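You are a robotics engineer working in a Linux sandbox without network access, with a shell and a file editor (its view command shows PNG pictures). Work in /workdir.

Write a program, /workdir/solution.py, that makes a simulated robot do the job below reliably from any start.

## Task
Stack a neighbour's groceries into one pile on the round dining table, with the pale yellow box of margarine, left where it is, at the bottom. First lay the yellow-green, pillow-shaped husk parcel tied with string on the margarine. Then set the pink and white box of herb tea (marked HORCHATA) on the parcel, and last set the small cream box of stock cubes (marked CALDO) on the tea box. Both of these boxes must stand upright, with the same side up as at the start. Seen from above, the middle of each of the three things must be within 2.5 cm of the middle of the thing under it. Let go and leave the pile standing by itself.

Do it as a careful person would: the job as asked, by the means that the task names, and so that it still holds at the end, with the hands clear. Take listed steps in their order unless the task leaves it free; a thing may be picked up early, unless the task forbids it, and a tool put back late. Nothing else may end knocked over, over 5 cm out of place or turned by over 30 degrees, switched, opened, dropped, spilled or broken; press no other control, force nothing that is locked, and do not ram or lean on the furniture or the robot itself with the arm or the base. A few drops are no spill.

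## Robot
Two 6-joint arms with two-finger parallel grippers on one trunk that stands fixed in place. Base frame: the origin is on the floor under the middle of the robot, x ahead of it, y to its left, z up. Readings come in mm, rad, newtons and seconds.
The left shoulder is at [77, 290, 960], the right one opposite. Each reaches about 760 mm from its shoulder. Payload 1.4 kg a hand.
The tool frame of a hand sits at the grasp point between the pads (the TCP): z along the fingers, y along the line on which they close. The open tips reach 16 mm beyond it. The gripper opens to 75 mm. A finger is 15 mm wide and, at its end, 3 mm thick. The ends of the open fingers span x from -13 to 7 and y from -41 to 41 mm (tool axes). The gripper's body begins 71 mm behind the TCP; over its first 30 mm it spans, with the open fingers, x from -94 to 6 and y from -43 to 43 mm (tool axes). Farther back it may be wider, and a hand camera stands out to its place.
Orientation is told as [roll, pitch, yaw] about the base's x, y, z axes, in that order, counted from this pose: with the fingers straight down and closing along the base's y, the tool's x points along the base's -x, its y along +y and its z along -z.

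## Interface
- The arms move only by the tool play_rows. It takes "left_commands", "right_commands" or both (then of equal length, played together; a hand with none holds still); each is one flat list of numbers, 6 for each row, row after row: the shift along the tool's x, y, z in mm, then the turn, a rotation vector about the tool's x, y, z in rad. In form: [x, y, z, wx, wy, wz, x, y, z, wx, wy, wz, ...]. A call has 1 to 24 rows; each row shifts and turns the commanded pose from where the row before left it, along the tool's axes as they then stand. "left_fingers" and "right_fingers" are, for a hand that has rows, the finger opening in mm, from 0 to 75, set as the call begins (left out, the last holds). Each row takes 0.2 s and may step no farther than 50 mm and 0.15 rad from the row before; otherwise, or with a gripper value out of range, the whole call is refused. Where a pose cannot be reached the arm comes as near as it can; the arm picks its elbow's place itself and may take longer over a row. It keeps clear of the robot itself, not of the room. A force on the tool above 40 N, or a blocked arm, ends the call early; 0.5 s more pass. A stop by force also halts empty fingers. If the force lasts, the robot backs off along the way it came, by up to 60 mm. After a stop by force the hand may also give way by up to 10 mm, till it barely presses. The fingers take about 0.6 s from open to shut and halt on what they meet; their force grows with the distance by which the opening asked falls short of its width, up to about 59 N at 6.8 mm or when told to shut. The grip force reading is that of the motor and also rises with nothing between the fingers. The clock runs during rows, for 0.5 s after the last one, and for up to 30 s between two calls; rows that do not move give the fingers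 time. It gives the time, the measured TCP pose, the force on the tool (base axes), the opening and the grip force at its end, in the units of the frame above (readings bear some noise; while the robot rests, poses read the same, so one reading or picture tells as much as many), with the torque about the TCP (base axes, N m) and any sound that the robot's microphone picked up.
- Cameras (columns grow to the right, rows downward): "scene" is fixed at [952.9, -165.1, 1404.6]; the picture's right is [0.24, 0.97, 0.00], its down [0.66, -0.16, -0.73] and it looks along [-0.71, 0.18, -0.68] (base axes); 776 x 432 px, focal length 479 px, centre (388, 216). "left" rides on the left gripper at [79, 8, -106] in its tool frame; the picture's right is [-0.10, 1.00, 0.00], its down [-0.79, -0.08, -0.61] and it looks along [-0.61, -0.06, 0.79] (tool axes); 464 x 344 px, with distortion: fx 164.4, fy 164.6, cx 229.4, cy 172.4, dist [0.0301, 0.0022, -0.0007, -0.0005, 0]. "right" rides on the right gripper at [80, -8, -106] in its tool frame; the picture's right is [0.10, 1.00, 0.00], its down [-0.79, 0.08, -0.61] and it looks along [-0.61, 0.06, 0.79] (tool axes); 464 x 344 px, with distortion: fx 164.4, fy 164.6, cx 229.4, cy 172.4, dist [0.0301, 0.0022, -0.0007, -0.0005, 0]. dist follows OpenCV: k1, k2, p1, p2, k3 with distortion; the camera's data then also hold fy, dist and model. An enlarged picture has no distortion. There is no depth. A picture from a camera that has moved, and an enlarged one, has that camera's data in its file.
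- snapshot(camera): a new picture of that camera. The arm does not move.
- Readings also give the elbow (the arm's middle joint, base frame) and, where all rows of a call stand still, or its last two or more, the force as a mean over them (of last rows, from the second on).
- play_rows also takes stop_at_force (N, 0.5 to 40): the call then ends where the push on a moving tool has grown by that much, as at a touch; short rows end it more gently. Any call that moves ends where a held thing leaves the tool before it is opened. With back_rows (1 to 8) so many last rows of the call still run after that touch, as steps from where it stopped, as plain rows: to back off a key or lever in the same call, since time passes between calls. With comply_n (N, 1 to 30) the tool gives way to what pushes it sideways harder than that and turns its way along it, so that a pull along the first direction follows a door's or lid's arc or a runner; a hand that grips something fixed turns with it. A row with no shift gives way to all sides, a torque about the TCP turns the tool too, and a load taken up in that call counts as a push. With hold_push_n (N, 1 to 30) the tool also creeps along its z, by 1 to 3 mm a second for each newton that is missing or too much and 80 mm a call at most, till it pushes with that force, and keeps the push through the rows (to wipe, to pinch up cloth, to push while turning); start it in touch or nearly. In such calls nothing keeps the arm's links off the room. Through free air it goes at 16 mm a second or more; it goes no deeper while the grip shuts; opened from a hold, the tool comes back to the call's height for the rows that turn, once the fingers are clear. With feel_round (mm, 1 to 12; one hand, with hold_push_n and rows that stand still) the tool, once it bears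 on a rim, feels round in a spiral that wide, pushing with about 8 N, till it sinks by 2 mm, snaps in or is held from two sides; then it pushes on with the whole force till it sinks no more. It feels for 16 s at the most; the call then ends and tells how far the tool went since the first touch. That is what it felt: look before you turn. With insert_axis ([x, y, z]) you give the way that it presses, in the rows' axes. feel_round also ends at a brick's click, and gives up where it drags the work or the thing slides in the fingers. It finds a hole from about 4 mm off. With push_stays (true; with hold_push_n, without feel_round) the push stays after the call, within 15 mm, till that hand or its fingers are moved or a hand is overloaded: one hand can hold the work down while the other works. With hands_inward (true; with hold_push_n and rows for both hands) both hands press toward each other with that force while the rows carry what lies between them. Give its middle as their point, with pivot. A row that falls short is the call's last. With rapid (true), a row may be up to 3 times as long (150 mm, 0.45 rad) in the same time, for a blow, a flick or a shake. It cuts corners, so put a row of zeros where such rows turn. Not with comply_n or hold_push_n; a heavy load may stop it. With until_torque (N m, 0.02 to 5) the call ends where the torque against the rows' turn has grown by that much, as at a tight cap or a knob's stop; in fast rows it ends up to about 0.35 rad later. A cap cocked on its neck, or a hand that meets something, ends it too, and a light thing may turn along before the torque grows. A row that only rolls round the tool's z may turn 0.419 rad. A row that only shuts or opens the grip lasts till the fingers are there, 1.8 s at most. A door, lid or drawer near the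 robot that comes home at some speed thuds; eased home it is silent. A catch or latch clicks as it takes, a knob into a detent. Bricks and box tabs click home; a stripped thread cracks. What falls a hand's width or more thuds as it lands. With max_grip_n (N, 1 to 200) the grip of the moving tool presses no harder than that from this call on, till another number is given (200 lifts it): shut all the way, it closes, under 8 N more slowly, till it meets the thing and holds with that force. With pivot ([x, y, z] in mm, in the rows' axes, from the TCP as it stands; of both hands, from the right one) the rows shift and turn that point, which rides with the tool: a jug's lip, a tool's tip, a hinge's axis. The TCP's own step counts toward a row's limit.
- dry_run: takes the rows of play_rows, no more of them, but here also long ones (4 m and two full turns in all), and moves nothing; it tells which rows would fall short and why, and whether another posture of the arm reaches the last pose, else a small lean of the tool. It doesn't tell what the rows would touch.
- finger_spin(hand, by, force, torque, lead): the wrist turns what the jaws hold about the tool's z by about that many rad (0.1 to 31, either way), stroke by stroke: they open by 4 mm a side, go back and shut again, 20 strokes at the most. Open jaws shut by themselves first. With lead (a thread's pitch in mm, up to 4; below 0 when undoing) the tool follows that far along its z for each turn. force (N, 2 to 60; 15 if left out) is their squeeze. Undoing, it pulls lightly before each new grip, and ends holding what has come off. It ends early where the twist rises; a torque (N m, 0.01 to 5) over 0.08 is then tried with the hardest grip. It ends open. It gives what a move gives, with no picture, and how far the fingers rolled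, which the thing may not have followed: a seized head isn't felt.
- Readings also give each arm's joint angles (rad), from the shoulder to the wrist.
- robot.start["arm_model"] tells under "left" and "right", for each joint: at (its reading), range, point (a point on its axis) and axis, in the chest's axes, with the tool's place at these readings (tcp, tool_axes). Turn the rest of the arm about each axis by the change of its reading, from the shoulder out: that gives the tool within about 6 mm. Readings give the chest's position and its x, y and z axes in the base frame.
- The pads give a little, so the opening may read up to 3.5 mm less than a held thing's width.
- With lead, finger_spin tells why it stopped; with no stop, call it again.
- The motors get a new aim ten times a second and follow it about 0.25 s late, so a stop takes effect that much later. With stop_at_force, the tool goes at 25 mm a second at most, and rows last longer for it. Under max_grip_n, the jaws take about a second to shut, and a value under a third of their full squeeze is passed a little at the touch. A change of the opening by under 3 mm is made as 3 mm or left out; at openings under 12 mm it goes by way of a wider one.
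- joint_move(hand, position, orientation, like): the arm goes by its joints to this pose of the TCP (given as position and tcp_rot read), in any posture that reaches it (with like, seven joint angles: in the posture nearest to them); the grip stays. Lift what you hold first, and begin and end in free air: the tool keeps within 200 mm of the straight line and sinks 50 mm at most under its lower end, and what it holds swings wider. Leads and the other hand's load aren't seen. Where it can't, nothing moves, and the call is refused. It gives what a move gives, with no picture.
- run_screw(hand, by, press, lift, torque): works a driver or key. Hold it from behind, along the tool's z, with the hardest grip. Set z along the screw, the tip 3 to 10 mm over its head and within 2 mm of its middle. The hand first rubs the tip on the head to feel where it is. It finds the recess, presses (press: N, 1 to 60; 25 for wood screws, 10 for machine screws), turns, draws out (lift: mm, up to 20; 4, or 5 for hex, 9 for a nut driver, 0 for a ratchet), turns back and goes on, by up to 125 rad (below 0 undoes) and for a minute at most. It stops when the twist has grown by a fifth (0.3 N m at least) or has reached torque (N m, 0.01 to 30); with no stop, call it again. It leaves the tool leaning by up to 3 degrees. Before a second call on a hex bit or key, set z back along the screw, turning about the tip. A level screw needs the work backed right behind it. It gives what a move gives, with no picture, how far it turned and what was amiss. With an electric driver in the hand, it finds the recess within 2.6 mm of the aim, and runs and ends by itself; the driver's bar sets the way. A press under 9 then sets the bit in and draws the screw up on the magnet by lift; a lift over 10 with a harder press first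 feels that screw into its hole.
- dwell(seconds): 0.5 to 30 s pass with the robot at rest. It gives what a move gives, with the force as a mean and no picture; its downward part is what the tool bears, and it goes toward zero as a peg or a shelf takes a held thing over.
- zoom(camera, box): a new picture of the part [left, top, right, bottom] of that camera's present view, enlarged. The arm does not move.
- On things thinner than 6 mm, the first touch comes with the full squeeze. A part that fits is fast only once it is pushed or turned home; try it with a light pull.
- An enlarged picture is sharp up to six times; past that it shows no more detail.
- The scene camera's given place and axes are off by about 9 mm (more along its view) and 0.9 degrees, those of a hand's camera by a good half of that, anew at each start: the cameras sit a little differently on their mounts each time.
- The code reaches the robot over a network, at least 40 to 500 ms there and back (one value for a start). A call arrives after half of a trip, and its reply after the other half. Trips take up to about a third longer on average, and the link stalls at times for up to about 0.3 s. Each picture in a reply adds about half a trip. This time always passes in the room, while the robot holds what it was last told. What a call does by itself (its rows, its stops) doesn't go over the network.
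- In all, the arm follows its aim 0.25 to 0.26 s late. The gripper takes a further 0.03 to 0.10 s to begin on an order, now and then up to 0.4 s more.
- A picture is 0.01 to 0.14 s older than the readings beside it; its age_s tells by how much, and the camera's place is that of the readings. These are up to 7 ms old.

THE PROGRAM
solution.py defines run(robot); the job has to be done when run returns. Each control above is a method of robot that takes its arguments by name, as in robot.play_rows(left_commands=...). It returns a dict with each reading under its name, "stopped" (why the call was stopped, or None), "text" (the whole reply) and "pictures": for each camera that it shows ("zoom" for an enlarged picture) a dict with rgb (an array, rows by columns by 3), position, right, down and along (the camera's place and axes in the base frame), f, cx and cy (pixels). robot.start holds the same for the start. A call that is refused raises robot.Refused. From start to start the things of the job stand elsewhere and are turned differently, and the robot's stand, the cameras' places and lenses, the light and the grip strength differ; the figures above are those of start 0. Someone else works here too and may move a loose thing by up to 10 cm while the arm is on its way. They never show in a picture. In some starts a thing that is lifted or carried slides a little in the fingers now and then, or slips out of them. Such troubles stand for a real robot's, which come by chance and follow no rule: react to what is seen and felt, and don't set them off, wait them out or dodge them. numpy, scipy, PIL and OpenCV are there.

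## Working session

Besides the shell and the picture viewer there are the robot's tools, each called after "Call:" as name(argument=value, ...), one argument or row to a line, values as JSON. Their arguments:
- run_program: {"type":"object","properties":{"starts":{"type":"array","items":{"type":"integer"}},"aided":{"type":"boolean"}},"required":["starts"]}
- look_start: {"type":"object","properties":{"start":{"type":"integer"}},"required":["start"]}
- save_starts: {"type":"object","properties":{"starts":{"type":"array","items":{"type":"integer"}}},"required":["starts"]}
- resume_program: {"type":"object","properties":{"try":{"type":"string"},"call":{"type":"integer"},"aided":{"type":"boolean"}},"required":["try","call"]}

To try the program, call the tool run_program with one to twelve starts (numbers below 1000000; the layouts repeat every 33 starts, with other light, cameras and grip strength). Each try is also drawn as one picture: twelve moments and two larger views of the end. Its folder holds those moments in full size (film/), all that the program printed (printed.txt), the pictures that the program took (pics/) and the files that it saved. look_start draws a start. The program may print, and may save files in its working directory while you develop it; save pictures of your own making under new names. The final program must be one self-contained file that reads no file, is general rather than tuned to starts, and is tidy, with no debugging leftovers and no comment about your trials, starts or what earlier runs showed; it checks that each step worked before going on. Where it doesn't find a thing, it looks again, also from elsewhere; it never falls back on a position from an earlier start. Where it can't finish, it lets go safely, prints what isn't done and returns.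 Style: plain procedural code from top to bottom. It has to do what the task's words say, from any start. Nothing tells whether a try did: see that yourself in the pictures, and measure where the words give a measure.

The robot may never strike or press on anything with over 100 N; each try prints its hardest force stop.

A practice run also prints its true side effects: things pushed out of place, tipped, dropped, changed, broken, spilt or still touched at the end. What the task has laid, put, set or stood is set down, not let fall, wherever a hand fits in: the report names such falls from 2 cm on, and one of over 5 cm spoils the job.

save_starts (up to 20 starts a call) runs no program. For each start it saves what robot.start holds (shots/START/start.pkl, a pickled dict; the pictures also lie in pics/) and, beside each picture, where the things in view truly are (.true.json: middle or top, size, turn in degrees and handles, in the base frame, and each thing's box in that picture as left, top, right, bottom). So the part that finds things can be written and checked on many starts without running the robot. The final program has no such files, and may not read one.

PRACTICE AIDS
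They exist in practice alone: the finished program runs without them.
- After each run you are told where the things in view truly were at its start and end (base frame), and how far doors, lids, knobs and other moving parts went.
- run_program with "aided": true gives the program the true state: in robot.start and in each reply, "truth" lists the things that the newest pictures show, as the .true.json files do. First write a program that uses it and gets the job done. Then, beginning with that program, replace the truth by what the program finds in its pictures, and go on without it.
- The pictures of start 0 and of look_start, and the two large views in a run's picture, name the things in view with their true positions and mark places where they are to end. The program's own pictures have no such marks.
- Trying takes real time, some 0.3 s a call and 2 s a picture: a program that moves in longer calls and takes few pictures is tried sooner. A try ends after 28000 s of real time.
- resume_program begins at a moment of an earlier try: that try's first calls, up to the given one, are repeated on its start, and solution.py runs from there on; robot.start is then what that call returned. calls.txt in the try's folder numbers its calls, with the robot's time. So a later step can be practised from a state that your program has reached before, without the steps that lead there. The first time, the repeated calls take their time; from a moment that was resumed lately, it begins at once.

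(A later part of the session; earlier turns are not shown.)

```bash
cd /workdir; grep -E "PICK|picked|PRINT|FORCED|STRIKE|SCENE|FIX . 14" runs/020_start62/dev.txt | cut -c1-200 | sed -n '12,75p'; grep truth runs/020_start62/dev.txt | awk '{$1="";print}' | uniq | cut -c1-200 | tail -12
```

```text
[66] FIX r 14 chg [-0.3  2.  -0.9] [-0.1 -0.6 -0.2] shift [ 0.3  7.4 -3.4] [-1.9 -0.9  0.5] m0.92 t0.92 c0.94 1.6s
[84] SCENE m[337.3 104.1 782.5]28~1.5 t[234.9 229.2 795. ]135~1.5/inf c[369.5  -9.9 785. ]39~1.5/inf p[336.2 104.8 819. ]28~1.5 0.5s
[85] === PICK tea left to parcel cost0.4 tilt10 w60 [ 3.  -0.  10.6] 75.0 yaw-152 LEAN0
[87] FIX l 14 chg [-1.8  1.6  1.5] [ 0.3  0.6 -0. ] shift [-0.  14.  -0.7] [ 1.2 -0.2 -1.9] m0.69 t0.95 c0.78 p0.71 1.4s
[101] picked tea left to parcel cost0.4 tilt10 w60 [ 3.  -0.  10.6] 75.0 yaw-152 LEAN0
[103] FORCED DROP at [370.8, 24.7, 928.4]
[105] PRINT the tea slipped out of the fingers
[110] SCENE c[368.8  -9.8 785. ]39~1.5/inf 0.7s
[114] SCENE c[368.5  -9.8 785. ]39~1.5/inf t[359.4  42.6 819.7]-11Y+L45~1.5/0.28 0.6s
[116] FIX l 14 chg [  4.4 -12.    2.5] [-1.  -0.4 -0.9] shift [4.5 3.2 4. ] [ 0.4 -0.6 -2.6] c0.20 t0.12 1.4s
[117] FIX l 14 chg [  3.9 -10.9   3.6] [-1.  -0.2 -0.5] shift [4.  4.3 5.1] [ 0.4 -0.4 -2.2] c0.26 t0.13 1.8s
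[119] SCENE c[368.4  -9.8 785. ]39~1.5/inf t[359.3  42.6 819.7]-11Y+L45~1.5/0.56 p[335.  106.1 819. ]28~1.5 m[336.6 104.4 782.5]28~1.5 1.1s
[121] === PICK tea left to [446. -84. 820.]X+ cost48.2 tilt65 w70 [18.7  6.3  0. ] 75.0 yaw0 LEAN0
[123] FIX l 14 chg [-0.6 -5.5 -5.5] [ 0.3 -1.1  0.5] shift [-0.4  9.7 -4. ] [ 1.7 -1.3 -1.3] c-0.04 t0.08 p0.66 m0.92 2.2s
[124] FIX l 14 chg [-0.2 -5.  -3.6] [ 0.2 -1.1  0.4] shift [ 0.  10.3 -2. ] [ 1.6 -1.2 -1.3] c0.03 t0.01 p0.74 m0.91 2.0s
[124] STRIKE tea [359.  43. 820.]Y+L45
[124] PRINT the hand's camera does not find the tea where expected
[129] SCENE c[368.1  -9.8 785. ]39~1.5/inf 1.1s
[133] SCENE c[368.   -9.8 785. ]39~1.5/inf t[362.4  39.8 825. ]-145Y-L44~1.5/0.52 0.4s
[135] FIX l 14 chg [-12.6  -1.4  -5.6] [-0.   1.5 -0.2] shift [-12.4  13.8  -4.1] [ 1.4  1.3 -1.9] t0.21 1.0s
[136] FIX l 14 chg [-12.8  -3.1  -4.4] [-0.2  1.2 -0.4] shift [-12.6  12.1  -2.9] [ 1.1  1.  -2.1] t0.22 0.8s
[139] SCENE c[367.8  -9.8 785. ]39~1.5/inf t[362.4  39.9 824.9]-145Y-L44~1.5/1.02 p[360.3  94.3 774. ]30~1.5 0.9s
[145] FIX r 14 chg [-1.1  1.  -0.8] [ 0.  -0.2  0.2] shift [ 0.4  9.9 -5.1] [-1.8 -1.2  0.7] c0.89 t0.11 p0.10 2.1s
[146] STRIKE tea [362.  40. 825.]Y-L44
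[147] SCENE c[368.1 -10.  785. ]39~1.5/inf p[359.6  94.1 774. ]31~1.5 0.7s
[153] FIX l 14 chg [ -8.3 -12.6 -19.6] [-0.2  0.5  2. ] shift [ -9.6   1.8 -19.3] [1.  0.7 0.1] c0.30 p0.59 2.3s
[155] SCENE c[368.4 -10.3 785. ]39~1.5/inf p[358.8  94.9 774. ]30~1.5 0.5s
[161] FIX r 14 chg [0.6 0.1 1.5] [-0.4  0.2  0. ] shift [ 1.  10.  -3.6] [-2.2 -1.   0.7] c0.77 p0.07 1.2s
[162] STRIKE parcel [359.  95. 774.]
[163] SCENE c[368.3 -10.4 785. ]39~1.5/inf 0.3s
[168] FIX r 14 chg [0. 0. 0.] [-0. -0.  0.] shift [ 1.  10.  -3.6] [-2.2 -1.   0.7]  0.0s
[169] FIX r 14 chg [0. 0. 0.] [ 0.  0. -0.] shift [ 1.  10.  -3.6] [-2.2 -1.   0.7]  0.0s
[171] SCENE c[368.3 -10.4 785. ]39~1.5/inf 0.5s
[173] SCENE c[368.1 -10.1 785. ]39~1.5/inf t[356.7  56.5 819.1]26Y+L34~1.5/0.00 0.6s
[177] PRINT not found: margarine, parcel
[178] SCENE c[368.  -10.1 785. ]39~1.5/inf t[356.6  56.7 818.9]26Y+L34~1.5/0.00 m[336.5 104.3 782.5]28~1.5 0.8s
[183] FIX r 14 chg [-19.6   1.7  15.1] [-2.5 -1.5  3.8] shift [-18.6  11.7  11.5] [-4.7 -2.6  4.5] c0.56 t0.47 m0.31 2.0s
[186] SCENE c[368.  -10.1 785. ]39~1.5/inf t[356.5  56.8 818.9]26Y+L34~1.5/0.00 m[336.6 104.3 782.5]28~1.5 p[316.9 107.3 819. ]31~1.5 0.7s
[188] === PICK cubes left to [446. -84. 785.] cost14.9 tilt-40 w30 [-23.3   0.    2.9] 44.0 yaw20 LEAN0
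[191] FIX l 14 chg [ 5.4 14.9 22.4] [-0.6 -0.1  2.4] shift [-4.2 16.7  3.1] [0.4 0.7 2.6] c0.18 t0.61 p0.70 2.9s
[192] FIX l 14 chg [ 5.1 14.8 22.1] [-0.5 -0.1  2.3] shift [-4.5 16.6  2.8] [0.5 0.7 2.5] c0.19 t0.61 p0.70 3.0s
[192] STRIKE cubes [368. -10. 785.]
[192] PRINT the hand's camera does not find the cubes where expected
[198] SCENE t[356.3  57.2 818.7]26Y+L33~1.5/0.51 m[336.6 104.2 782.5]28~1.5 p[334.9 106.1 819. ]28~1.5 1.1s
[201] SCENE t[356.3  57.2 818.7]26Y+L33~1.5/0.51 m[336.7 104.1 782.5]28~1.5 p[334.9 106.1 819. ]28~1.5 c[367.9 -10.2 785. ]39~1.5/0.85 0.9s
[202] === PICK cubes left to [446. -84. 785.] cost14.9 tilt-40 w30 [-23.3   0.    2.9] 44.0 yaw20 LEAN0
[206] FIX l 14 chg [ 4.6 21.8  8.1] [-2.7 -0.   2.2] shift [ -5.   23.6 -11.2] [-1.7  0.7  2.3] t0.64 p0.37 c0.11 2.4s
[207] FIX l 14 chg [ 5.  21.9  8. ] [-2.7  0.1  2.3] shift [ -4.6  23.6 -11.2] [-1.7  0.8  2.4] t0.65 p0.35 c0.13 2.2s
[207] STRIKE cubes [368. -10. 785.]
[207] PRINT the hand's camera does not find the cubes where expected
[213] SCENE t[356.4  57.1 818.8]26Y+L33~1.5/1.03 m[336.7 104.1 782.5]28~1.5 p[335. 106. 819.]28~1.5 0.7s
[218] FIX r 14 chg [  7.3   2.6 -11.4] [ 0.   0.8 -0.8] shift [-11.9  14.5   0. ] [-4.8 -1.8  3.9] t0.62 m0.11 p0.42 1.5s
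[221] SCENE t[356.5  57.  818.9]26Y+L33~1.5/1.53 m[336.8 103.9 782.5]28~1.5 p[335.  105.8 819. ]28~1.5 c[355.4  -9.1 785. ]43~1.5/0.15 0.5s
[223] === PICK cubes left to [446. -69. 785.] cost10.6 tilt-30 w30 [-22.3   0.    3.2] 50.0 yaw20 LEAN0
[226] FIX l 14 chg [ 8.  21.3 12.5] [-3.9  0.9  3.5] shift [-1.6 23.1 -6.8] [-2.9  1.6  3.6] t0.75 p0.29 c0.48 1.8s
[227] FIX l 14 chg [ 7.9 21.3 12.7] [-3.9  0.9  3.4] shift [-1.7 23.  -6.6] [-2.9  1.6  3.5] t0.75 p0.26 c0.49 1.8s
[227] STRIKE cubes [355.  -9. 785.]
[227] PRINT the hand's camera does not find the cubes where expected
[233] SCENE t[357.   56.5 819.3]26Y+L33~1.5/2.05 m[337.  103.5 782.5]28~1.5 p[335.3 105.4 819. ]28~1.5 0.8s
[238] FIX r 14 chg [ 3.2 -1.5  1.6] [ 0.4  1.2 -0.8] shift [-8.7 13.2  1.3] [-4.2 -0.5  3.1] t0.69 m0.15 p0.57 1.3s
[241] SCENE t[357.   56.4 819.3]26Y+L33~1.5/2.53 m[336.9 103.4 782.5]28~1.5 p[335.2 105.3 819. ]28~1.5 c[354.  -10.7 785. ]43~1.5/0.15 0.7s
[243] === PICK cubes left to [446. -69. 785.] cost9.6 tilt-30 w30 [-22.3   0.    3.2] 50.0 yaw20 LEAN0
[246] FIX l 14 chg [ 8.1 20.8 12.4] [-3.5  0.7  3.1] shift [-1.5 22.6 -6.9] [-2.5  1.5  3.2] t0.74 p0.30 c0.47 2.5s
[247] FIX l 14 chg [ 8.1 20.8 12.6] [-3.5  0.8  3.2] shift [-1.5 22.5 -6.7] [-2.5  1.5  3.3] t0.75 p0.29 c0.49 2.5s
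 truth p[494.0, -61.0]z760.0y-45.0t0 m[339.0, 94.0]z760.0y29.0t0 t[235.0, 218.0]z760.0y-45.0t0 c[371.0, -19.0]z760.0y-140.0t0
 truth p[492.0, -61.0]z788.0y-44.0t1 m[339.0, 94.0]z760.0y29.0t0 t[235.0, 218.0]z760.0y-45.0t0 c[371.0, -19.0]z760.0y-140.0t0
 truth p[384.0, 16.0]z834.0y-62.0t5 m[339.0, 94.0]z760.0y29.0t0 t[235.0, 218.0]z760.0y-45.0t0 c[371.0, -19.0]z760.0y-140.0t0
 truth p[341.0, 95.0]z841.0y-61.0t1 m[339.0, 94.0]z760.0y29.0t0 t[235.0, 218.0]z760.0y-45.0t0 c[371.0, -19.0]z760.0y-140.0t0
 truth p[338.0, 93.0]z825.0y-62.0t1 m[339.0, 94.0]z760.0y29.0t0 t[235.0, 218.0]z760.0y-45.0t0 c[371.0, -19.0]z760.0y-140.0t0
 truth p[337.0, 93.0]z809.0y-62.0t0 m[339.0, 94.0]z760.0y29.0t0 t[235.0, 218.0]z760.0y-45.0t0 c[371.0, -19.0]z760.0y-140.0t0
 truth p[338.0, 95.0]z805.0y-62.0t0 m[339.0, 94.0]z760.0y29.0t0 t[235.0, 218.0]z760.0y-45.0t0 c[371.0, -19.0]z760.0y-140.0t0
 truth p[338.0, 95.0]z805.0y-62.0t0 m[339.0, 94.0]z760.0y29.0t0 t[230.0, 220.0]z784.0y-45.0t1 c[371.0, -19.0]z760.0y-140.0t0
 truth p[338.0, 95.0]z805.0y-61.0t0 m[339.0, 94.0]z760.0y29.0t0 t[374.0, 40.0]z775.0y22.0t67 c[371.0, -19.0]z760.0y-140.0t0
 truth p[337.0, 96.0]z805.0y-61.0t0 m[339.0, 94.0]z760.0y29.0t0 t[379.0, 35.0]z769.0y29.0t39 c[375.0, -24.0]z760.0y-150.0t0
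 truth p[337.0, 96.0]z805.0y-61.0t0 m[339.0, 94.0]z760.0y29.0t0 t[379.0, 35.0]z769.0y29.0t40 c[375.0, -24.0]z760.0y-150.0t0
 truth p[337.0, 96.0]z805.0y-62.0t0 m[339.0, 94.0]z760.0y29.0t0 t[379.0, 35.0]z769.0y29.0t40 c[375.0, -25.0]z760.0y-150.0t0
```

```bash
cd /workdir && ls src dev && wc -l src/*.py && cat src/a_head.py src/b_arm.py
```

```text
dev:
__pycache__
bare.npy
col.pkl
col.py
cover.pkl
ds.py
ed.py
faces.pkl
feas.py
find.pkl
fix_6_1.pkl
fix_6_10.pkl
fix_6_11.pkl
fix_6_13.pkl
fix_6_16.pkl
fix_6_2.pkl
fix_6_21.pkl
fix_6_4.pkl
fix_6_5.pkl
fix_6_6.pkl
fix_6_8.pkl
fix_6_9.pkl
geo.py
grip.py
hand.pkl
kin.py
lean62.pkl
lib.py
like.pkl
mk_sights.py
mk_views.py
ov.py
ov0.png
ov1.png
ov2.png
ov3.png
ov4.png
ov5.png
plain.pkl
plain.txt
print.pkl
replay.py
round.txt
sh.py
sights.pkl
solution_018.py
spots.txt
src_009
src_012
src_016
src_017
src_019
stat.py
t1.py
t2.py
t3.py
t4.py
t_bare.py
t_col.py
t_col2.py
t_cover.py
t_desc.py
t_faces.py
t_faces2.py
t_find.py
t_fing.py
t_fing2.py
t_hand.py
t_hview.py
t_hview2.py
t_lean.py
t_like.py
t_parcel.py
t_park.py
t_plain.py
t_plan.py
t_print.py
t_print2.py
t_r49.py
t_r49b.py
t_right.py
t_round.py
t_route.py
t_spots.py
t_survey.py
t_table.py
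t_tins.py
t_tins2.py
t_x.py
tips.py
v.png
v1.py
v2.png
views.pkl
z_dev.bak

src:
a_head.py
b_arm.py
c_vision.py
d_find.py
e_move.py
f_sight.py
g_survey.py
h_plan.py
k_job.py
z_dev.py
  156 src/a_head.py
  122 src/b_arm.py
  216 src/c_vision.py
  200 src/d_find.py
  151 src/e_move.py
   91 src/f_sight.py
  199 src/g_survey.py
  182 src/h_plan.py
  195 src/k_job.py
  115 src/z_dev.py
 1627 total
"""Stack the parcel, the tea box and the stock cubes on the margarine.

The things are found by fitting their outlines to the scene camera's pictures. Since the arms'
readings are off, every grip and every set-down is steered by the hand's own camera.
Poses are 4 x 4 matrices in the base frame; lengths are in mm, angles in degrees unless noted.
"""
import itertools

import cv2
import numpy as np
from scipy.optimize import least_squares
from scipy.signal import detrend
from scipy.sparse import coo_matrix
from scipy.sparse.csgraph import dijkstra
from scipy.spatial import ConvexHull
from scipy.spatial.distance import cdist
from scipy.spatial.transform import Rotation

TABLE_Z = 760.0
TABLE_RADIUS = 555.0
WORK_AREA = np.array([450.0, 0.0, TABLE_Z])
SIZE = {"margarine": (110.0, 60.0, 45.0), "parcel": (100.0, 55.0, 28.0),
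        "tea": (120.0, 60.0, 70.0), "cubes": (70.0, 30.0, 50.0), "tins": (84.0, 84.0, 114.0)}
ROUNDING = {"margarine": 0.0, "parcel": 11.0, "tea": 0.0, "cubes": 0.0, "tins": 0.0}
# Yellowness and redness of the things (logarithms of colour ratios): usual values and their scatter.
TINT = {"margarine": ((0.19, 0.035), (0.045, 0.02)), "parcel": ((0.35, 0.0), (0.05, 0.018)),
        "tea": ((-0.015, 0.095), (0.03, 0.03)), "cubes": ((0.095, 0.052), (0.04, 0.02))}
# How dark the two boxes' print is on each face (axis, side), from the bottom up; their undersides are blank.
PRINT = {(0, -1): "00000200000", (0, 1): "00000200000", (1, -1): "21440032256", (1, 1): "23301111100",
         (2, 1): "00013331000"}
BOXES = ("tea", "cubes")
PILE = ("margarine", "parcel", "tea", "cubes")
HANDS = ("left", "right")
PARKING_SWING = {"left": 40.0, "right": -45.0}
OPEN = 75.0
GRIP_FORCE = {"parcel": 5.0, "tea": 9.0, "cubes": 9.0}
GRIP_DEPTH = {"parcel": 12.0, "tea": 30.0, "cubes": 28.0}
TRAVEL_GAP = 50.0
WELL_CENTRED = 18.0
MOST_MOVES = 24
MOST_LOOKOUTS = 5
HOPELESS = 70.0
# The share of an outline that a picture has to bear out.
GOOD_FIT, FAIR_FIT, NO_FIT = 0.5, 0.3, 0.15
# How far a thing may be from where it is thought to be.
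SURE, UNSURE = 1.5, 5.0
# How far (shift, twist) a hand may be from where it is thought to be, for each round of a fit.
WIDE, NEAR, FINE = ((14, 2.5), (5, 1.5), (2, 0.7)), ((4, 1.0),), ((2, 0.5),)
UP = np.array([0.0, 0.0, 1.0])
FINGERS_DOWN = np.diag([-1.0, 1.0, -1.0])
# A box upright, on a side and on an end; then the same with the opposite face up.
RESTS = Rotation.from_euler("xy", [[0, 0], [90, 0], [0, 90], [180, 0], [-90, 0], [0, -90]], True).as_matrix().round()


# ---------------------------------------------------------------- poses and solids

def frame(R=np.eye(3), p=(0.0, 0.0, 0.0)):
    """A pose, or a stack of poses, from rotations and positions."""
    R, p = np.asarray(R, float), np.asarray(p, float)
    T = np.zeros(np.broadcast_shapes(R.shape[:-2], p.shape[:-1]) + (4, 4))
    T[..., :3, :3], T[..., :3, 3], T[..., 3, 3] = R, p, 1.0
    return T


def turn(axes, degrees):
    return Rotation.from_euler(axes, degrees, degrees=True).as_matrix()


def nudge(step):
    """The pose for a shift and a rotation vector in degrees, six numbers in all."""
    step = np.asarray(step, float)
    return frame(Rotation.from_rotvec(step[..., 3:], degrees=True).as_matrix(), step[..., :3])


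def step_of(T):
    return np.r_[T[:3, 3], Rotation.from_matrix(T[:3, :3]).as_rotvec(degrees=True)]


def inv(T):
    return np.linalg.inv(T)


def raised(T, height):
    return frame(p=np.multiply.outer(height, UP)) @ T


def distance(a, b):
    return np.linalg.norm((a - b)[:3, 3])


def shortfall(value, wanted):
    """A cost that is zero with enough to spare, one with nothing to spare and grows beyond."""
    return np.maximum(0, 1 - value / wanted) ** 2


def rotate(T, vectors):
    return vectors @ np.swapaxes(T[..., :3, :3], -1, -2)


def place(T, points):
    return rotate(T, points) + T[..., None, :3, 3]


def unit(vectors):
    return vectors / (np.linalg.norm(vectors, axis=-1, keepdims=True) + 1e-9)


def corners(size):
    return np.array(list(itertools.product((-0.5, 0.5), repeat=3))) * size


def top_of(name, pose):
    return pose[..., 2, 3] + np.abs(pose[..., 2, :3]) @ SIZE[name] / 2


def foot_of(name, pose):
    return 2 * pose[..., 2, 3] - top_of(name, pose)


def rest_of(pose):
    """The turn that puts a thing squarely on the face that is lowest in a pose."""
    return max(RESTS, key=lambda rest: rest[2] @ pose[2, :3])


def is_upright(pose):
    return pose[2, 2] > 0.98


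def standing(name, rest, spots):
    """The poses of a thing that is turned by rest and has its foot on the spots."""
    return raised(frame(rest, spots), top_of(name, frame(rest)))


def alike(a, b):
    """Whether two poses of a box fill about the same space."""
    return distance(a, b) < 12 and np.abs(np.diag(a[:3, :3].T @ b[:3, :3])).min() > 0.95


def box_distance(points, T, size):
    """Signed distance of points from a box."""
    out = np.abs((points - T[:3, 3]) @ T[:3, :3]) - np.array(size) / 2
    return np.linalg.norm(np.maximum(out, 0), axis=-1) + np.minimum(out.max(-1), 0)


def hidden(eye, points, solids):
    """Which points lie behind one of the convex solids, each given by its vertices."""
    result = np.zeros(points.shape[:-1], bool)
    for vertices in solids:
        planes = np.unique(ConvexHull(vertices).equations.round(5), axis=0)
        outside = planes[:, :3] @ eye + planes[:, 3]
        slope = (points - eye) @ planes[:, :3].T
        crossing = -outside / np.where(slope == 0, 1e-9, slope)
        enter = np.where(slope < 0, crossing, 0).max(-1)
        leave = np.where(slope < 0, 1, crossing).min(-1)
        result |= np.maximum(enter, 0) < np.minimum(leave, 1)
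    return result


# ---------------------------------------------------------------- the arm and the hand

# The edge of an open finger as its camera sees it, from the inner base round the tip (tool axes).
FINGER_EDGE = np.array([[-41.2, 37.5, -36.2], [-16.6, 37.5, 0.8], [-4.1, 37.5, 14.2], [6.4, 37.3, 13.5],
                        [7.4, 39.6, 13.0], [8.2, 43.8, -15.0], [8.5, 51.2, -33.1], [9.7, 58.2, -53.5]])
STAND = frame(p=(45.0, 0.0, 815.0)), (200.0, 870.0, 70.0)
# Points of the hand, and how far from its stand the robot keeps each of them.
GUARDED = np.array([[87, 0, -116, 38], [0, 42, 10, 20], [0, -42, 10, 20], [0, 62, -55, 20], [0, -62, -55, 20]])


def read_pose(reply, hand):
    return frame(turn("xyz", np.degrees(reply[hand + "_tcp_rot"])) @ FINGERS_DOWN, reply[hand + "_position"])


def arm_geometry(start, hand):
    """Link lengths and angle limits of an arm, from the robot's own model."""
    model = start["arm_model"][hand]
    point, axis = np.array(model["point"]) + start["chest position"], np.array(model["axis"])
    tool = frame(np.array(model["tool_axes"]).T, np.add(model["tcp"], start["chest position"]))
    wrist = point[6] + axis[6] * ((point[5] - point[6]) @ axis[6])
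    arm = {"base": np.r_[point[0, :2], point[1, 2]], "offset": np.linalg.norm((point[1] - point[0])[:2]),
           "upper": np.linalg.norm(point[3] - point[1]), "fore": np.linalg.norm(point[4] - point[3]),
           "neck": np.linalg.norm(wrist - point[4]), "wrist": place(inv(tool), wrist[None])}
    angles = posture(arm, tool)[0]
    side = np.array([-np.sin(angles[0]), np.cos(angles[0]), 0])
    joints = [0, 1, 3, 4, 5, 6]
    sense = np.sign((axis[joints] * [UP, side, side, side, np.cross(tool[:3, 2], side), tool[:3, 2]]).sum(1))
    leeway = np.array(model["range"])[joints] - np.array(model["at"])[joints, None]
    arm["limits"] = np.sort(angles[:, None] + sense[:, None] * leeway, axis=1)
    return arm


def posture(arm, tool):
    """Joint angles (rad), the reach to spare, and shoulder, elbow, neck and wrist for tool poses."""
    wrist = place(tool, arm["wrist"])[..., 0, :]
    offset, fingers = wrist - arm["base"], tool[..., :3, 2]
    swing = np.arctan2(offset[..., 1], offset[..., 0])
    out = np.stack([np.cos(swing), np.sin(swing), 0 * swing], -1)

    def direction(from_vertical):
        return out * np.sin(from_vertical)[..., None] + UP * np.cos(from_vertical)[..., None]

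    lean = np.arcsin(np.clip((fingers * np.cross(UP, out)).sum(-1), -1, 1))
    pitch = np.arctan2((fingers * out).sum(-1), fingers[..., 2]) % (2 * np.pi)
    shoulder, neck = arm["base"] + arm["offset"] * out, wrist - arm["neck"] * direction(pitch)
    span, upper, fore = np.linalg.norm(neck - shoulder, axis=-1), arm["upper"], arm["fore"]
    bend = np.arccos(np.clip((span ** 2 - upper ** 2 - fore ** 2) / (2 * upper * fore), -1, 1))
    rise = (np.arctan2(((neck - shoulder) * out).sum(-1), (neck - shoulder)[..., 2])
            - np.arctan2(fore * np.sin(bend), upper + fore * np.cos(bend)))
    hinge = direction(pitch + np.pi / 2)
    roll = np.arctan2(-(tool[..., :3, 1] * hinge).sum(-1), (tool[..., :3, 0] * hinge).sum(-1))
    return (np.stack([swing, rise, bend, pitch - rise - bend, lean, roll], -1), upper + fore - span,
            np.stack([shoulder, shoulder + upper * direction(rise), neck, wrist], -2))


def reach_margin(arm, tool):
    """How far tool poses are from the arm's limits, in mm; negative when out of reach."""
    angles, spare, _ = posture(arm, tool)
    room = np.minimum(angles - arm["limits"][:, 0], arm["limits"][:, 1] - angles).min(-1)
    gap = (box_distance(place(tool, GUARDED[:, :3]), *STAND) - GUARDED[:, 3]).min(-1)
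    return np.min([spare, 150 * room, 2 * gap], 0)


def hand_solids(tool, opening):
    """The two fingers and the gripper's body as convex solids."""
    finger = np.array([[-7, -1, 16], [9, -1, 16], [-7, 5, 16], [9, 5, 16], [-22, -1, 0],
                       [-70, -1, -65], [11, -1, -65], [-70, 26, -65], [11, 26, -65]]) + [0, opening / 2, 0]
    body = corners((108, 2 * max(46, opening / 2 + 26), 150)) + [-42, 0, -135]
    return [place(tool, part) for part in (finger, finger * [1, -1, 1], body)]


def arm_solids(arm, tool, opening):
    joints = posture(arm, tool)[2]
    ball = unit(np.array([v for v in itertools.product((-1, 0, 1), repeat=3) if any(v)]))
    links = [np.r_[a + radius * ball, b + radius * ball] for a, b, radius in zip(joints, joints[1:], (50, 55, 85))]
    return links + hand_solids(tool, opening) + [place(tool, corners((120, 36, 44)) + [48, 0, -120])]


def hand_balls(opening):
    """The hand as balls (x, y, z, radius) in the tool's frame; the fingers' ones have no radius."""
    balls = [(x, side * (opening / 2 + 3 + 0.27 * back), 16 - back, 0)
             for back in (0, 10, 22, 36, 50, 64, 78) for side in (-1, 1)
             for x in np.linspace(-13 - 0.9 * back, 7, 2 + back // 25)]
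    half = max(45, opening / 2 + 24) - 12
    balls += [(x, y, -76, 12) for x in np.linspace(-82, -4, 5) for y in np.linspace(-half, half, 6)]
    balls += [(-44, 0, -120, 36), (-44, 0, -150, 40), (-44, 0, -180, 50), (87, 0, -116, 22)]
    return np.array(balls + [(x, 0, -122, 9) for x in (10, 30, 50, 70)], float)


def surface(name):
    """Points spread over a thing."""
    return np.array(list(itertools.product(*(np.linspace(-0.5, 0.5, count) for count in (7, 4, 3))))) * SIZE[name]


def gap_between(name, pose, things):
    """How near a thing comes to the nearest of some others."""
    points = place(pose, surface(name))
    return min((box_distance(points, things[other], SIZE[other]).min() for other in things), default=0)


def width_in(name, grip):
    """A thing's size along the line on which the fingers close."""
    return SIZE[name][np.abs(grip[1, :3]).argmax()]


def load_balls(name, grip):
    return np.c_[place(grip, surface(name)), np.zeros(len(surface(name)))]


def clearance(tool, balls, things):
    """The least distance of the balls, at tool poses, from the things, the table and the robot's stand.

    Things that stand on others get a wider berth; the fingers may come down to the table.
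    """
    points = place(tool, balls[:, :3])
    room = np.minimum(points[..., 2] - TABLE_Z + 20 * (balls[:, 3] == 0), box_distance(points, *STAND))
    for name, pose in things.items():
        berth = ROUNDING[name] + 8 * (foot_of(name, pose) > TABLE_Z + 20)
        room = np.minimum(room, box_distance(points, pose, np.array(SIZE[name]) - 2 * ROUNDING[name]) - berth)
    return (room - balls[:, 3]).min(-1)
```

```bash
cd /workdir && cat src/c_vision.py src/d_find.py
```

```text
# ---------------------------------------------------------------- pictures

def make_view(picture, pose=None):
    """A picture with its camera's pose and its edge directions at three degrees of blur."""
    if pose is None:
        pose = frame(np.column_stack([picture[a] for a in ("right", "down", "along")]), picture["position"])
    rgb = cv2.GaussianBlur(np.asarray(picture["rgb"], np.float32), (0, 0), 0.8)
    logs = np.log(rgb + 25)
    gx, gy = (cv2.Sobel(logs, cv2.CV_32F, *order, scale=1 / 8) for order in ((1, 0), (0, 1)))
    xx, yy, xy = (gx * gx).mean(2), (gy * gy).mean(2), (gx * gy).mean(2)
    field = np.dstack([xx - yy, 2 * xy]) / (xx + yy + 0.018 ** 2)[..., None]
    brightness = cv2.dilate(rgb.max(2), np.ones((3, 3)))
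    contrast = cv2.dilate(cv2.morphologyEx(rgb, cv2.MORPH_GRADIENT, np.ones((3, 3))).max(2), np.ones((3, 3)))
    white = np.percentile(brightness, 99.5)
    return {"pose": pose, "rgb": rgb, "lens": picture.get("dist"),
            "focal": np.array([picture["f"], picture.get("fy", picture["f"])]),
            "centre": np.array([picture["cx"], picture["cy"]]) - 0.5,
            "cast": np.median(np.log((rgb + 8) / (rgb[..., 1:2] + 8)), axis=(0, 1)),
            "glare": cv2.erode(rgb.min(2), np.ones((3, 3))) > 240,
            "brightness": brightness / white, "busy": contrast > 0.16 * white,
            "fields": [cv2.GaussianBlur(field, (0, 0), blur) for blur in (0.6, 1.5, 3.0)]}


def pixels(view, points):
    """Picture coordinates of points given in the camera's frame; far outside if behind it."""
    ahead = points[..., 2] > 0.3 * np.hypot(points[..., 0], points[..., 1]) + 1
    x, y = (np.where(ahead, points[..., i] / np.maximum(points[..., 2], 1), 9) for i in (0, 1))
    if view["lens"] is not None:
        k1, k2, p1, p2, k3 = view["lens"]
        r2 = x * x + y * y
        gain = 1 + r2 * (k1 + r2 * (k2 + r2 * k3))
        x, y = (x * gain + 2 * p1 * x * y + p2 * (r2 + 2 * x * x),
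                y * gain + 2 * p2 * x * y + p1 * (r2 + 2 * y * y))
    return np.stack([x, y], -1) * view["focal"] + view["centre"]


def in_picture(view, spots, border=3):
    rows, columns = view["rgb"].shape[:2]
    return ((spots > border) & (spots < np.array([columns, rows]) - 1 - border)).all(-1)


def project(view, points):
    return pixels(view, place(inv(view["pose"]), points))


def sample(image, spots):
    rows, columns = image.shape[:2]
    at = np.clip(np.rint(spots), 0, [columns - 1, rows - 1]).astype(int)
    return image[at[..., 1], at[..., 0]]


def edge_match(view, points, tangents, blur):
    """How well the picture shows an edge of the right direction at each point (camera's frame)."""
    spots = pixels(view, points)
    along = unit(pixels(view, points + tangents) - spots)
    field = sample(view["fields"][blur], spots)
    match = field[..., 0] * (along[..., 1] ** 2 - along[..., 0] ** 2) - 2 * field[..., 1] * along.prod(-1)
    return np.where(in_picture(view, spots), match, 0)


def edge_support(view, points, tangents):
    """The sharpest edge match; glare neither bears an edge out nor refutes it."""
    return np.where(sample(view["glare"], pixels(view, points)), 0.45, edge_match(view, points, tangents, 0))


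def nearest_edges(view, points, tangents, reach):
    """For each point: the strongest edge nearby, its normal and how clear it is."""
    spots = pixels(view, points)
    along = unit(pixels(view, points + tangents) - spots)
    normal = along[:, ::-1] * [1, -1]
    offsets = np.arange(-reach - 1, reach + 1.1, 0.5)
    profile = 0
    for side in (-1.5, 0, 1.5):
        lines = ((spots + side * along)[:, None] + offsets[:, None] * normal[:, None]).astype(np.float32)
        profile = profile + cv2.remap(view["rgb"], lines, None, cv2.INTER_LINEAR,
                                      borderMode=cv2.BORDER_REPLICATE) / 3
    change = np.linalg.norm(profile[:, 2:] - profile[:, :-2], axis=2) / np.sqrt(3)
    peak = (change[:, 1:-1] >= change[:, :-2]) & (change[:, 1:-1] > change[:, 2:])
    clear = change[:, 1:-1] / (change[:, 1:-1] + 1.5 + 0.04 * profile[:, 2:-2].mean(2))
    merit = peak * clear ** 2 * np.exp(-0.5 * (offsets[2:-2] / reach) ** 2)
    index, best = np.arange(len(spots)), merit.argmax(1)
    before, top, after = (change[index, best + k] for k in range(3))
    shift = offsets[2:-2][best] + np.clip(0.25 * (after - before) / (2 * top - before - after + 1e-6), -0.3, 0.3)
    return spots + shift[:, None] * normal, normal, merit[index, best] * in_picture(view, spots)


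# ---------------------------------------------------------------- outlines and their fit

def outline(name, eye, spacing):
    """Points and tangents along a thing's edges, and which of them face an eye in its frame."""
    radius = ROUNDING[name]
    half = np.array(SIZE[name]) / 2 - radius
    points, tangents, first, second = [], [], [], []
    for axis, a, b in itertools.product(range(3), (-1, 1), (-1, 1)):
        along, one, other = np.roll(np.eye(3), -axis, 0) * [[1], [a], [b]]
        count = max(1, int(round(2 * half[axis] / spacing)))
        for share in (np.arange(count) + 0.5) / count * 2 - 1:
            points.append((share * along + one + other) * half)
            tangents.append(along)
            first.append(one)
            second.append(other)
    points, tangents, first, second = map(np.array, (points, tangents, first, second))
    sight = eye[..., None, :] - points
    faces = [(sight * normal).sum(-1) > radius for normal in (first, second)]
    if radius == 0:
        return np.broadcast_to(points, sight.shape), tangents, faces[0] | faces[1]
    outward = unit(np.cross(tangents, sight))
    outward *= np.sign((outward * (first + second)).sum(-1, keepdims=True))
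    return points + radius * outward, tangents, faces[0] ^ faces[1]


def corner_arcs(name, eye):
    """Points and tangents, a millimetre apart, where an eye sees the rim of a thing's rounded corners."""
    radius = ROUNDING[name]
    centres = corners(np.array(SIZE[name]) - 2 * radius)[:, None]
    sight, angles = unit(eye - centres), np.arange(0, 2 * np.pi, 1 / radius)[:, None]
    across = unit(np.cross(sight, UP))
    outward = np.cos(angles) * across + np.sin(angles) * np.cross(sight, across)
    on_corner = (outward * centres > 0).all(-1)
    return (centres + radius * outward)[on_corner], np.cross(sight, outward)[on_corner]


def solid(name, pose):
    return place(pose, corners(np.array(SIZE[name]) - 0.4 * ROUNDING[name] + 1.5))


def solids_of(things, but=None):
    return [solid(name, pose) for name, pose in things.items() if name != but]


def visible_outline(view, name, pose, solids):
    """The part of a thing's outline that a view can show, evenly spread in it, and its share of the whole."""
    eye, seen = view["pose"][:3, 3], inv(view["pose"]) @ pose
    points, tangents, facing = outline(name, inv(seen)[:3, 3], 1.0)
    points, tangents = points[facing], tangents[facing]
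    if ROUNDING[name]:
        points, tangents = map(np.concatenate, zip((points, tangents), corner_arcs(name, inv(seen)[:3, 3])))
    spots = pixels(view, place(seen, points))
    lengths = np.linalg.norm(pixels(view, place(seen, points + tangents)) - spots, axis=1)
    shown = in_picture(view, spots) & ~hidden(eye, place(pose, points), solids)
    keep = shown & (np.diff(np.cumsum(lengths) // 3, prepend=0) > 0)
    return points[keep], tangents[keep], shown.mean() if keep.sum() >= 12 else 0.0


def search_shift(view, points, tangents, pivot, spread, effort):
    """The few best distinct steps about a pivot that bring an outline onto the picture's edges."""
    rng = np.random.default_rng(0)
    chosen = rng.permutation(len(points))[:140]
    points, tangents = place(inv(pivot), points[chosen]), rotate(inv(pivot), tangents[chosen])
    to_camera, spread = inv(view["pose"]) @ pivot, np.array(spread, float)

    def merit(draws, blur):
        T = (to_camera @ nudge(draws * spread)).astype(np.float32)
        match = edge_match(view, place(T, points.astype(np.float32)), rotate(T, tangents.astype(np.float32)), blur)
        return match.mean(1) - 0.004 / (1 + blur) * (draws ** 2).sum(1)

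    def image_of(draws):
        return pixels(view, place(to_camera @ nudge(draws * spread), points[:30]))

    draws = rng.normal(size=(effort, 6)) * rng.uniform(0.3, 1.3, (effort, 1))
    draws = draws[np.argsort(-merit(draws, 2))[:400]]
    images, seeds = image_of(draws), []
    for i in range(len(draws)):
        if len(seeds) < 2 + effort // 600 and all(np.abs(images[i] - images[j]).mean() > 3 for j in seeds):
            seeds.append(i)
    draws = draws[seeds]
    pixels_per_unit = np.abs(image_of(np.eye(6) * 0.1) - image_of(np.zeros((1, 6)))).mean((1, 2)) * 10
    for blur, stride in ((2, 2.5), (2, 1.8), (1, 1.4), (1, 1.0), (1, 0.7), (0, 0.5), (0, 0.35)):
        width = np.minimum(stride / (pixels_per_unit + 1e-6), 0.25 * stride)
        trials = draws[:, None] + rng.normal(size=(len(draws), 100, 6)) * width * (np.arange(100) > 0)[:, None]
        merits = merit(trials.reshape(-1, 6), blur).reshape(len(draws), -1)
        draws = trials[np.arange(len(draws)), merits.argmax(1)]
    return draws[np.argsort(-merits.max(1))[:1 + effort // 2000]] * spread


def refine(view, bodies, pivot, spread, start):
    """Fit bodies (pose, points, tangents, slack) to the edges, by a common step and one each."""
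    sigma = np.concatenate([spread] + [body[3] for body in bodies]).astype(float)
    free = sigma > 0
    to_camera, from_pivot = inv(view["pose"]), inv(pivot)

    def poses_for(x):
        steps = np.zeros(len(sigma))
        steps[free] = x * sigma[free]
        moves = nudge(steps.reshape(-1, 6))
        return pivot @ moves[0] @ from_pivot, [body[0] @ move for body, move in zip(bodies, moves[1:])]

    def in_camera(x, part=1):
        common, poses = poses_for(x)
        carry = place if part == 1 else rotate
        return np.concatenate([carry(to_camera @ common @ pose, body[part]) for body, pose in zip(bodies, poses)])

    x = np.r_[start, np.zeros(6 * len(bodies))][free] / sigma[free]
    for reach in (4.0, 3.0, 2.0, 1.5):
        spots, normals, weights = nearest_edges(view, in_camera(x), in_camera(x, 2), reach)

        def misfit(x):
            gaps = ((pixels(view, in_camera(x)) - spots) * normals).sum(1) / (0.3 * reach)
            return np.r_[0.15 * reach * np.sign(gaps) * np.sqrt(weights * np.log1p(gaps ** 2)), x]

        x = least_squares(misfit, x, max_nfev=6).x
    match = edge_support(view, in_camera(x), in_camera(x, 2))
    parts = np.split(match, np.cumsum([len(body[1]) for body in bodies])[:-1])
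    common, poses = poses_for(x)
    return {"common": common, "poses": poses, "support": [part.mean() for part in parts],
            "merit": match.mean() - 0.002 * x @ x}


def align(view, bodies, pivot, spread, effort=6000):
    """Search widely, refine the best guesses and return the best fit."""
    points = np.concatenate([place(body[0], body[1]) for body in bodies])
    tangents = np.concatenate([rotate(body[0], body[2]) for body in bodies])
    starts = search_shift(view, points, tangents, pivot, spread, effort)
    return max((refine(view, bodies, pivot, spread, start) for start in starts), key=lambda fit: fit["merit"])


# ---------------------------------------------------------------- finding things anywhere in a picture

def colour_misfit(view, name, pose, solids):
    """How far the faces shown of a thing are from its own colour, or are blank white all over; 0 to 1."""
    eye, size = view["pose"][:3, 3], np.array(SIZE[name])
    inside = np.array(list(itertools.product(np.linspace(-0.4, 0.4, 9), repeat=2)))
    points = []
    for axis, side in itertools.product(range(3), (-1, 1)):
        face = place(pose, np.roll(np.c_[np.full(len(inside), side / 2), inside], axis, 1) * size)
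        if unit(eye - face.mean(0)) @ pose[:3, axis] * side > 0.2:
            points.append(face)
    points = np.concatenate(points)
    spots = project(view, points)
    colours = sample(view["rgb"], spots[in_picture(view, spots) & ~hidden(eye, points, solids)])
    if len(colours) < 10:
        return 0.1
    mean = np.average(colours, axis=0, weights=np.where(colours.max(1) < 250, 1, 0.15))
    red, green, blue = np.log(mean + 8) - view["cast"]
    usual, scatter = TINT[name]
    deviation = np.linalg.norm((np.array([green - blue, red - green]) - usual) / scatter)
    return min(1.0, 0.12 * max(0.0, deviation - 1.7) + 1.5 * max(0.0, (colours.min(1) > 240).mean() - 0.8))


def own_support(view, name, pose, things, solids):
    """How well a view bears out those edges of a thing that are no other thing's, and the share that shows."""
    others = {other: things[other] for other in things if other != name}
    points, tangents, share = visible_outline(view, name, pose, solids + solids_of(others, name))
    seen, own = inv(view["pose"]) @ pose, np.ones(len(points), bool)
    for other, where in others.items():
        theirs = visible_outline(view, other, where, solids + solids_of(others, other))[0]
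        own &= (cdist(project(view, place(pose, points)), project(view, place(where, theirs))) > 3).all(1)
    support = edge_support(view, place(seen, points), rotate(seen, tangents))
    return support[own].sum() / (own.sum() + 0.2 * (~own).sum() + 1), share


def print_match(view, name, pose, solids):
    """How well the faces that a view shows of a box bear out its print; about zero if it can't tell."""
    eye, match = view["pose"][:3, 3], 0.0
    along, up = (part.ravel() for part in np.meshgrid(np.linspace(-0.3, 0.3, 12), np.linspace(-0.42, 0.42, 22)))
    for (axis, side), profile in PRINT.items():
        points = place(pose, np.insert(np.c_[along, up], axis, side / 2, 1) * SIZE[name])
        spots = project(view, points)
        facing = unit(eye - points.mean(0)) @ pose[:3, axis] * side
        if facing > 0.25 and in_picture(view, spots).all() and not hidden(eye, points, solids).any():
            seen = detrend(-np.log(sample(view["rgb"], spots)[:, 1] + 25).reshape(len(profile), -1).mean(1))
            printed = unit(detrend([float(digit) for digit in profile]))
            match += facing * (seen @ printed / np.hypot(np.linalg.norm(seen), 0.02) - 0.35)
    return match


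def print_matches(view, name, pose, solids):
    """The match of a box's print as it is posed and with top and bottom swapped, whichever side is its front."""
    return [max(print_match(view, name, pose @ frame(flip @ turn("z", yaw)), solids) for yaw in (0, 180))
            for flip in RESTS[::3]]


def grid(middle, reach, step):
    """Level points within reach of a middle."""
    offsets = np.stack(np.meshgrid(*2 * [np.arange(-reach, reach + 1, step)], 0.0), -1).reshape(-1, 3)
    return middle + offsets[np.linalg.norm(offsets, axis=1) <= reach]


def looks_bright(view, points, least=0.5):
    spots = project(view, points)
    return in_picture(view, spots) & (sample(view["brightness"], spots) > least)


def bright_above(view, spots, height, solids, least=0.5):
    """The spots above which, at some height, a view shows something bright."""
    spots = spots[looks_bright(view, spots + height * UP, least)]
    return spots[~hidden(view["pose"][:3, 3], spots + height * UP, solids)]


def likeliest(view, name, poses, count):
    """The few distinct ones of many poses whose outlines match a picture best."""
    if len(poses) == 0:
        return []
    seen, merits, best = (inv(view["pose"]) @ poses).astype(np.float32), [], []
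    blur = 1 if view["focal"][0] < 0.9 * np.linalg.norm(seen[:, :3, 3].mean(0)) else 2
    for part in np.array_split(seen, len(seen) // 1500 + 1):
        points, tangents, facing = outline(name, inv(part)[:, :3, 3], 18.0)
        used = facing.any(0)
        match = edge_match(view, place(part, points[:, used]), rotate(part, tangents[used]), blur)
        merits.append((match * facing[:, used]).sum(1) / facing.sum(1))
    merits = np.concatenate(merits)
    while len(best) < count and (merits > 0.1).any():
        best.append(poses[merits.argmax()])
        merits[np.abs((poses - best[-1]) * [40, 40, 40, 1]).max((1, 2)) < 15] = 0
    return best


def level_guesses(view, name, rest, table, things, solids):
    """Where a thing may lie, turned by rest, on the table or on another thing."""
    size, guesses = np.abs(rest) @ SIZE[name], []
    for spots in [table] + [grid([*pose[:2, 3], top_of(other, pose)], 48, 4) for other, pose in things.items()]:
        count = 12 if spots is table else 2
        for other, pose in things.items():
            spots = spots[box_distance(spots + 14 * UP, pose, SIZE[other]) > 12]
        tops = bright_above(view, spots, size[2], solids) + size[2] * UP
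        poses = frame(turn("z", np.arange(0, 180, 7.5)[:, None])[:, None], tops).reshape(-1, 4, 4)
        filled = looks_bright(view, place(poses, corners(size * [0.6, 0.5, 0])[::2])).mean(1) > 0.7
        guesses += likeliest(view, name, poses[filled] @ frame(rest, -size[2] / 2 * UP), count)
    return guesses


def leaning_guesses(view, name, table, things, solids):
    """Where a thing may lean on another one."""
    beside = np.zeros(len(table), bool)
    for other, pose in things.items():
        beside |= box_distance(table, pose, SIZE[other]) < 0.6 * SIZE[name][0]
    spots, rng = bright_above(view, table[beside], sum(SIZE[name]) / 4, solids, 0.3), np.random.default_rng()
    if len(spots) == 0:
        return []
    turns = Rotation.from_quat(rng.normal(size=(160000, 4))).as_matrix()
    turns = turns[turns[:, 2, 2] > 0]
    return likeliest(view, name, standing(name, turns, rng.choice(spots, len(turns))), 25)


def search(view, name, rest, table, things, solids):
    """Likeness and pose of each match for a thing that lies turned by rest, or that leans if rest is None."""
    cover, matches = solids + solids_of(things), []
    if rest is None:
        guesses, rounds = leaning_guesses(view, name, table, things, cover), 3 * [([4, 4, 0, 7, 7, 7], 2000)]
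    else:
        guesses, rounds = level_guesses(view, name, rest, table, things, cover), [([3, 3, 0, 0, 0, 3], 300)]
    for pose in guesses:
        for spread, effort in rounds:
            points, tangents, share = visible_outline(view, name, pose, cover)
            if share < 0.3 or colour_misfit(view, name, pose, cover) > 0.5:
                break
            fit = align(view, [(pose, points, tangents, np.zeros(6))], frame(p=pose[:3, 3]), spread, effort)
            foot, pose = foot_of(name, pose), fit["common"] @ pose
            sight = (pose - view["pose"])[:3, 3]
            pose[:3, 3] += sight * (foot - foot_of(name, pose)) / sight[2]
            if fit["support"][0] < GOOD_FIT:
                break
        else:
            support, share = own_support(view, name, pose, things, solids)
            gap = gap_between(name, pose, things)
            if gap > -9 and (rest is not None or gap < 9):
                matches.append((support - colour_misfit(view, name, pose, cover) - 0.15 * (1 - share), pose))
    return matches


def covered_by(view, solids):
    """The pixels that convex solids cover, with a margin."""
    mask = np.zeros(view["rgb"].shape[:2], np.uint8)
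    for vertices in solids:
        cv2.fillConvexPoly(mask, cv2.convexHull(project(view, vertices).astype(np.int32)), 1)
    return cv2.dilate(mask, np.ones((11, 11))) > 0


def find_table(sights, things):
    """The middle and the radius of the round table's top, from its rim; a sight is a view and its covered pixels."""
    known = np.array([pose[:3, 3] for pose in things.values()])
    spokes, best = turn("z", np.arange(0, 360, 2.0)[:, None]), []
    for radius in TABLE_RADIUS + np.arange(-24, 25, 8):
        middles, merits = grid([*known.mean(0)[:2], TABLE_Z], radius, 8), 0
        middles = middles[(np.linalg.norm(middles[:, None] - known, axis=2) < radius - 10).all(1)]
        for view, covered in sights:
            to_camera = inv(view["pose"])
            rims = place(to_camera, middles[:, None] + radius * spokes[:, :, 0])
            spots = pixels(view, rims)
            shown = in_picture(view, spots) & ~sample(covered, spots)
            merits += ((edge_match(view, rims, rotate(to_camera, spokes[:, :, 1]), 2) - 0.12) * shown).sum(1)
        best.append((merits.max(), middles[merits.argmax()], radius))
    return max(best, key=lambda fit: fit[0])[1:]


def looks_bare(sight, spots, radius):
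    """Which spots a sight shows as plain, dark table for some way round."""
    view, covered = sight
    around = project(view, spots[:, None] + grid(np.zeros(3), radius, radius / 7))
    shown = in_picture(view, around) & ~sample(covered | (view["brightness"] > 0.65), around)
    return (shown.mean(1) > 0.95) & (sample(view["busy"], around).mean(1) < 0.01)


def find_tins(sights, spots, things):
    """The pose of the stack of three tins that stands on one of the spots; None if no sight shows it."""
    radius, height = SIZE["tins"][0] / 2, SIZE["tins"][2]
    rim = turn("z", np.arange(-180, 180, 15.0)[:, None])
    sides = np.array([[4, side * radius, z] for side in (-1, 1) for z in np.linspace(10, height - 10, 8)])
    seams = [radius * rim[8:17, :, 0] + level * height / 3 * UP for level in range(3)]
    points = np.concatenate([radius * rim[:, :, 0] + height * UP, sides, *seams])
    tangents = np.concatenate([rim[:, :, 1], UP + 0 * sides, *3 * [rim[8:17, :, 1]]])
    spots = spots[~np.any([looks_bare(sight, spots, radius / 2) for sight in sights], 0)]
    best, found = 0.33, None
    for view, covered in sights:
        to_eye = view["pose"][:3, 3] - spots
        seen = inv(view["pose"]) @ frame(turn("z", np.degrees(np.arctan2(to_eye[:, 1:2], to_eye[:, :1]))), spots)
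        at = pixels(view, place(seen, points))
        shown = in_picture(view, at) & ~sample(covered | covered_by(view, solids_of(things)), at)
        match = (edge_match(view, place(seen, points), rotate(seen, tangents), 1) * shown).sum(1)
        bright = (shown & (sample(view["brightness"], at) > 0.4)).sum(1) / np.maximum(shown.sum(1), 1)
        merits = match / (shown.sum(1) + 15) * np.minimum(1, bright / 0.6)
        if merits.max() > best:
            best, found = merits.max(), standing("tins", RESTS[0], spots[merits.argmax()])
    return found
```

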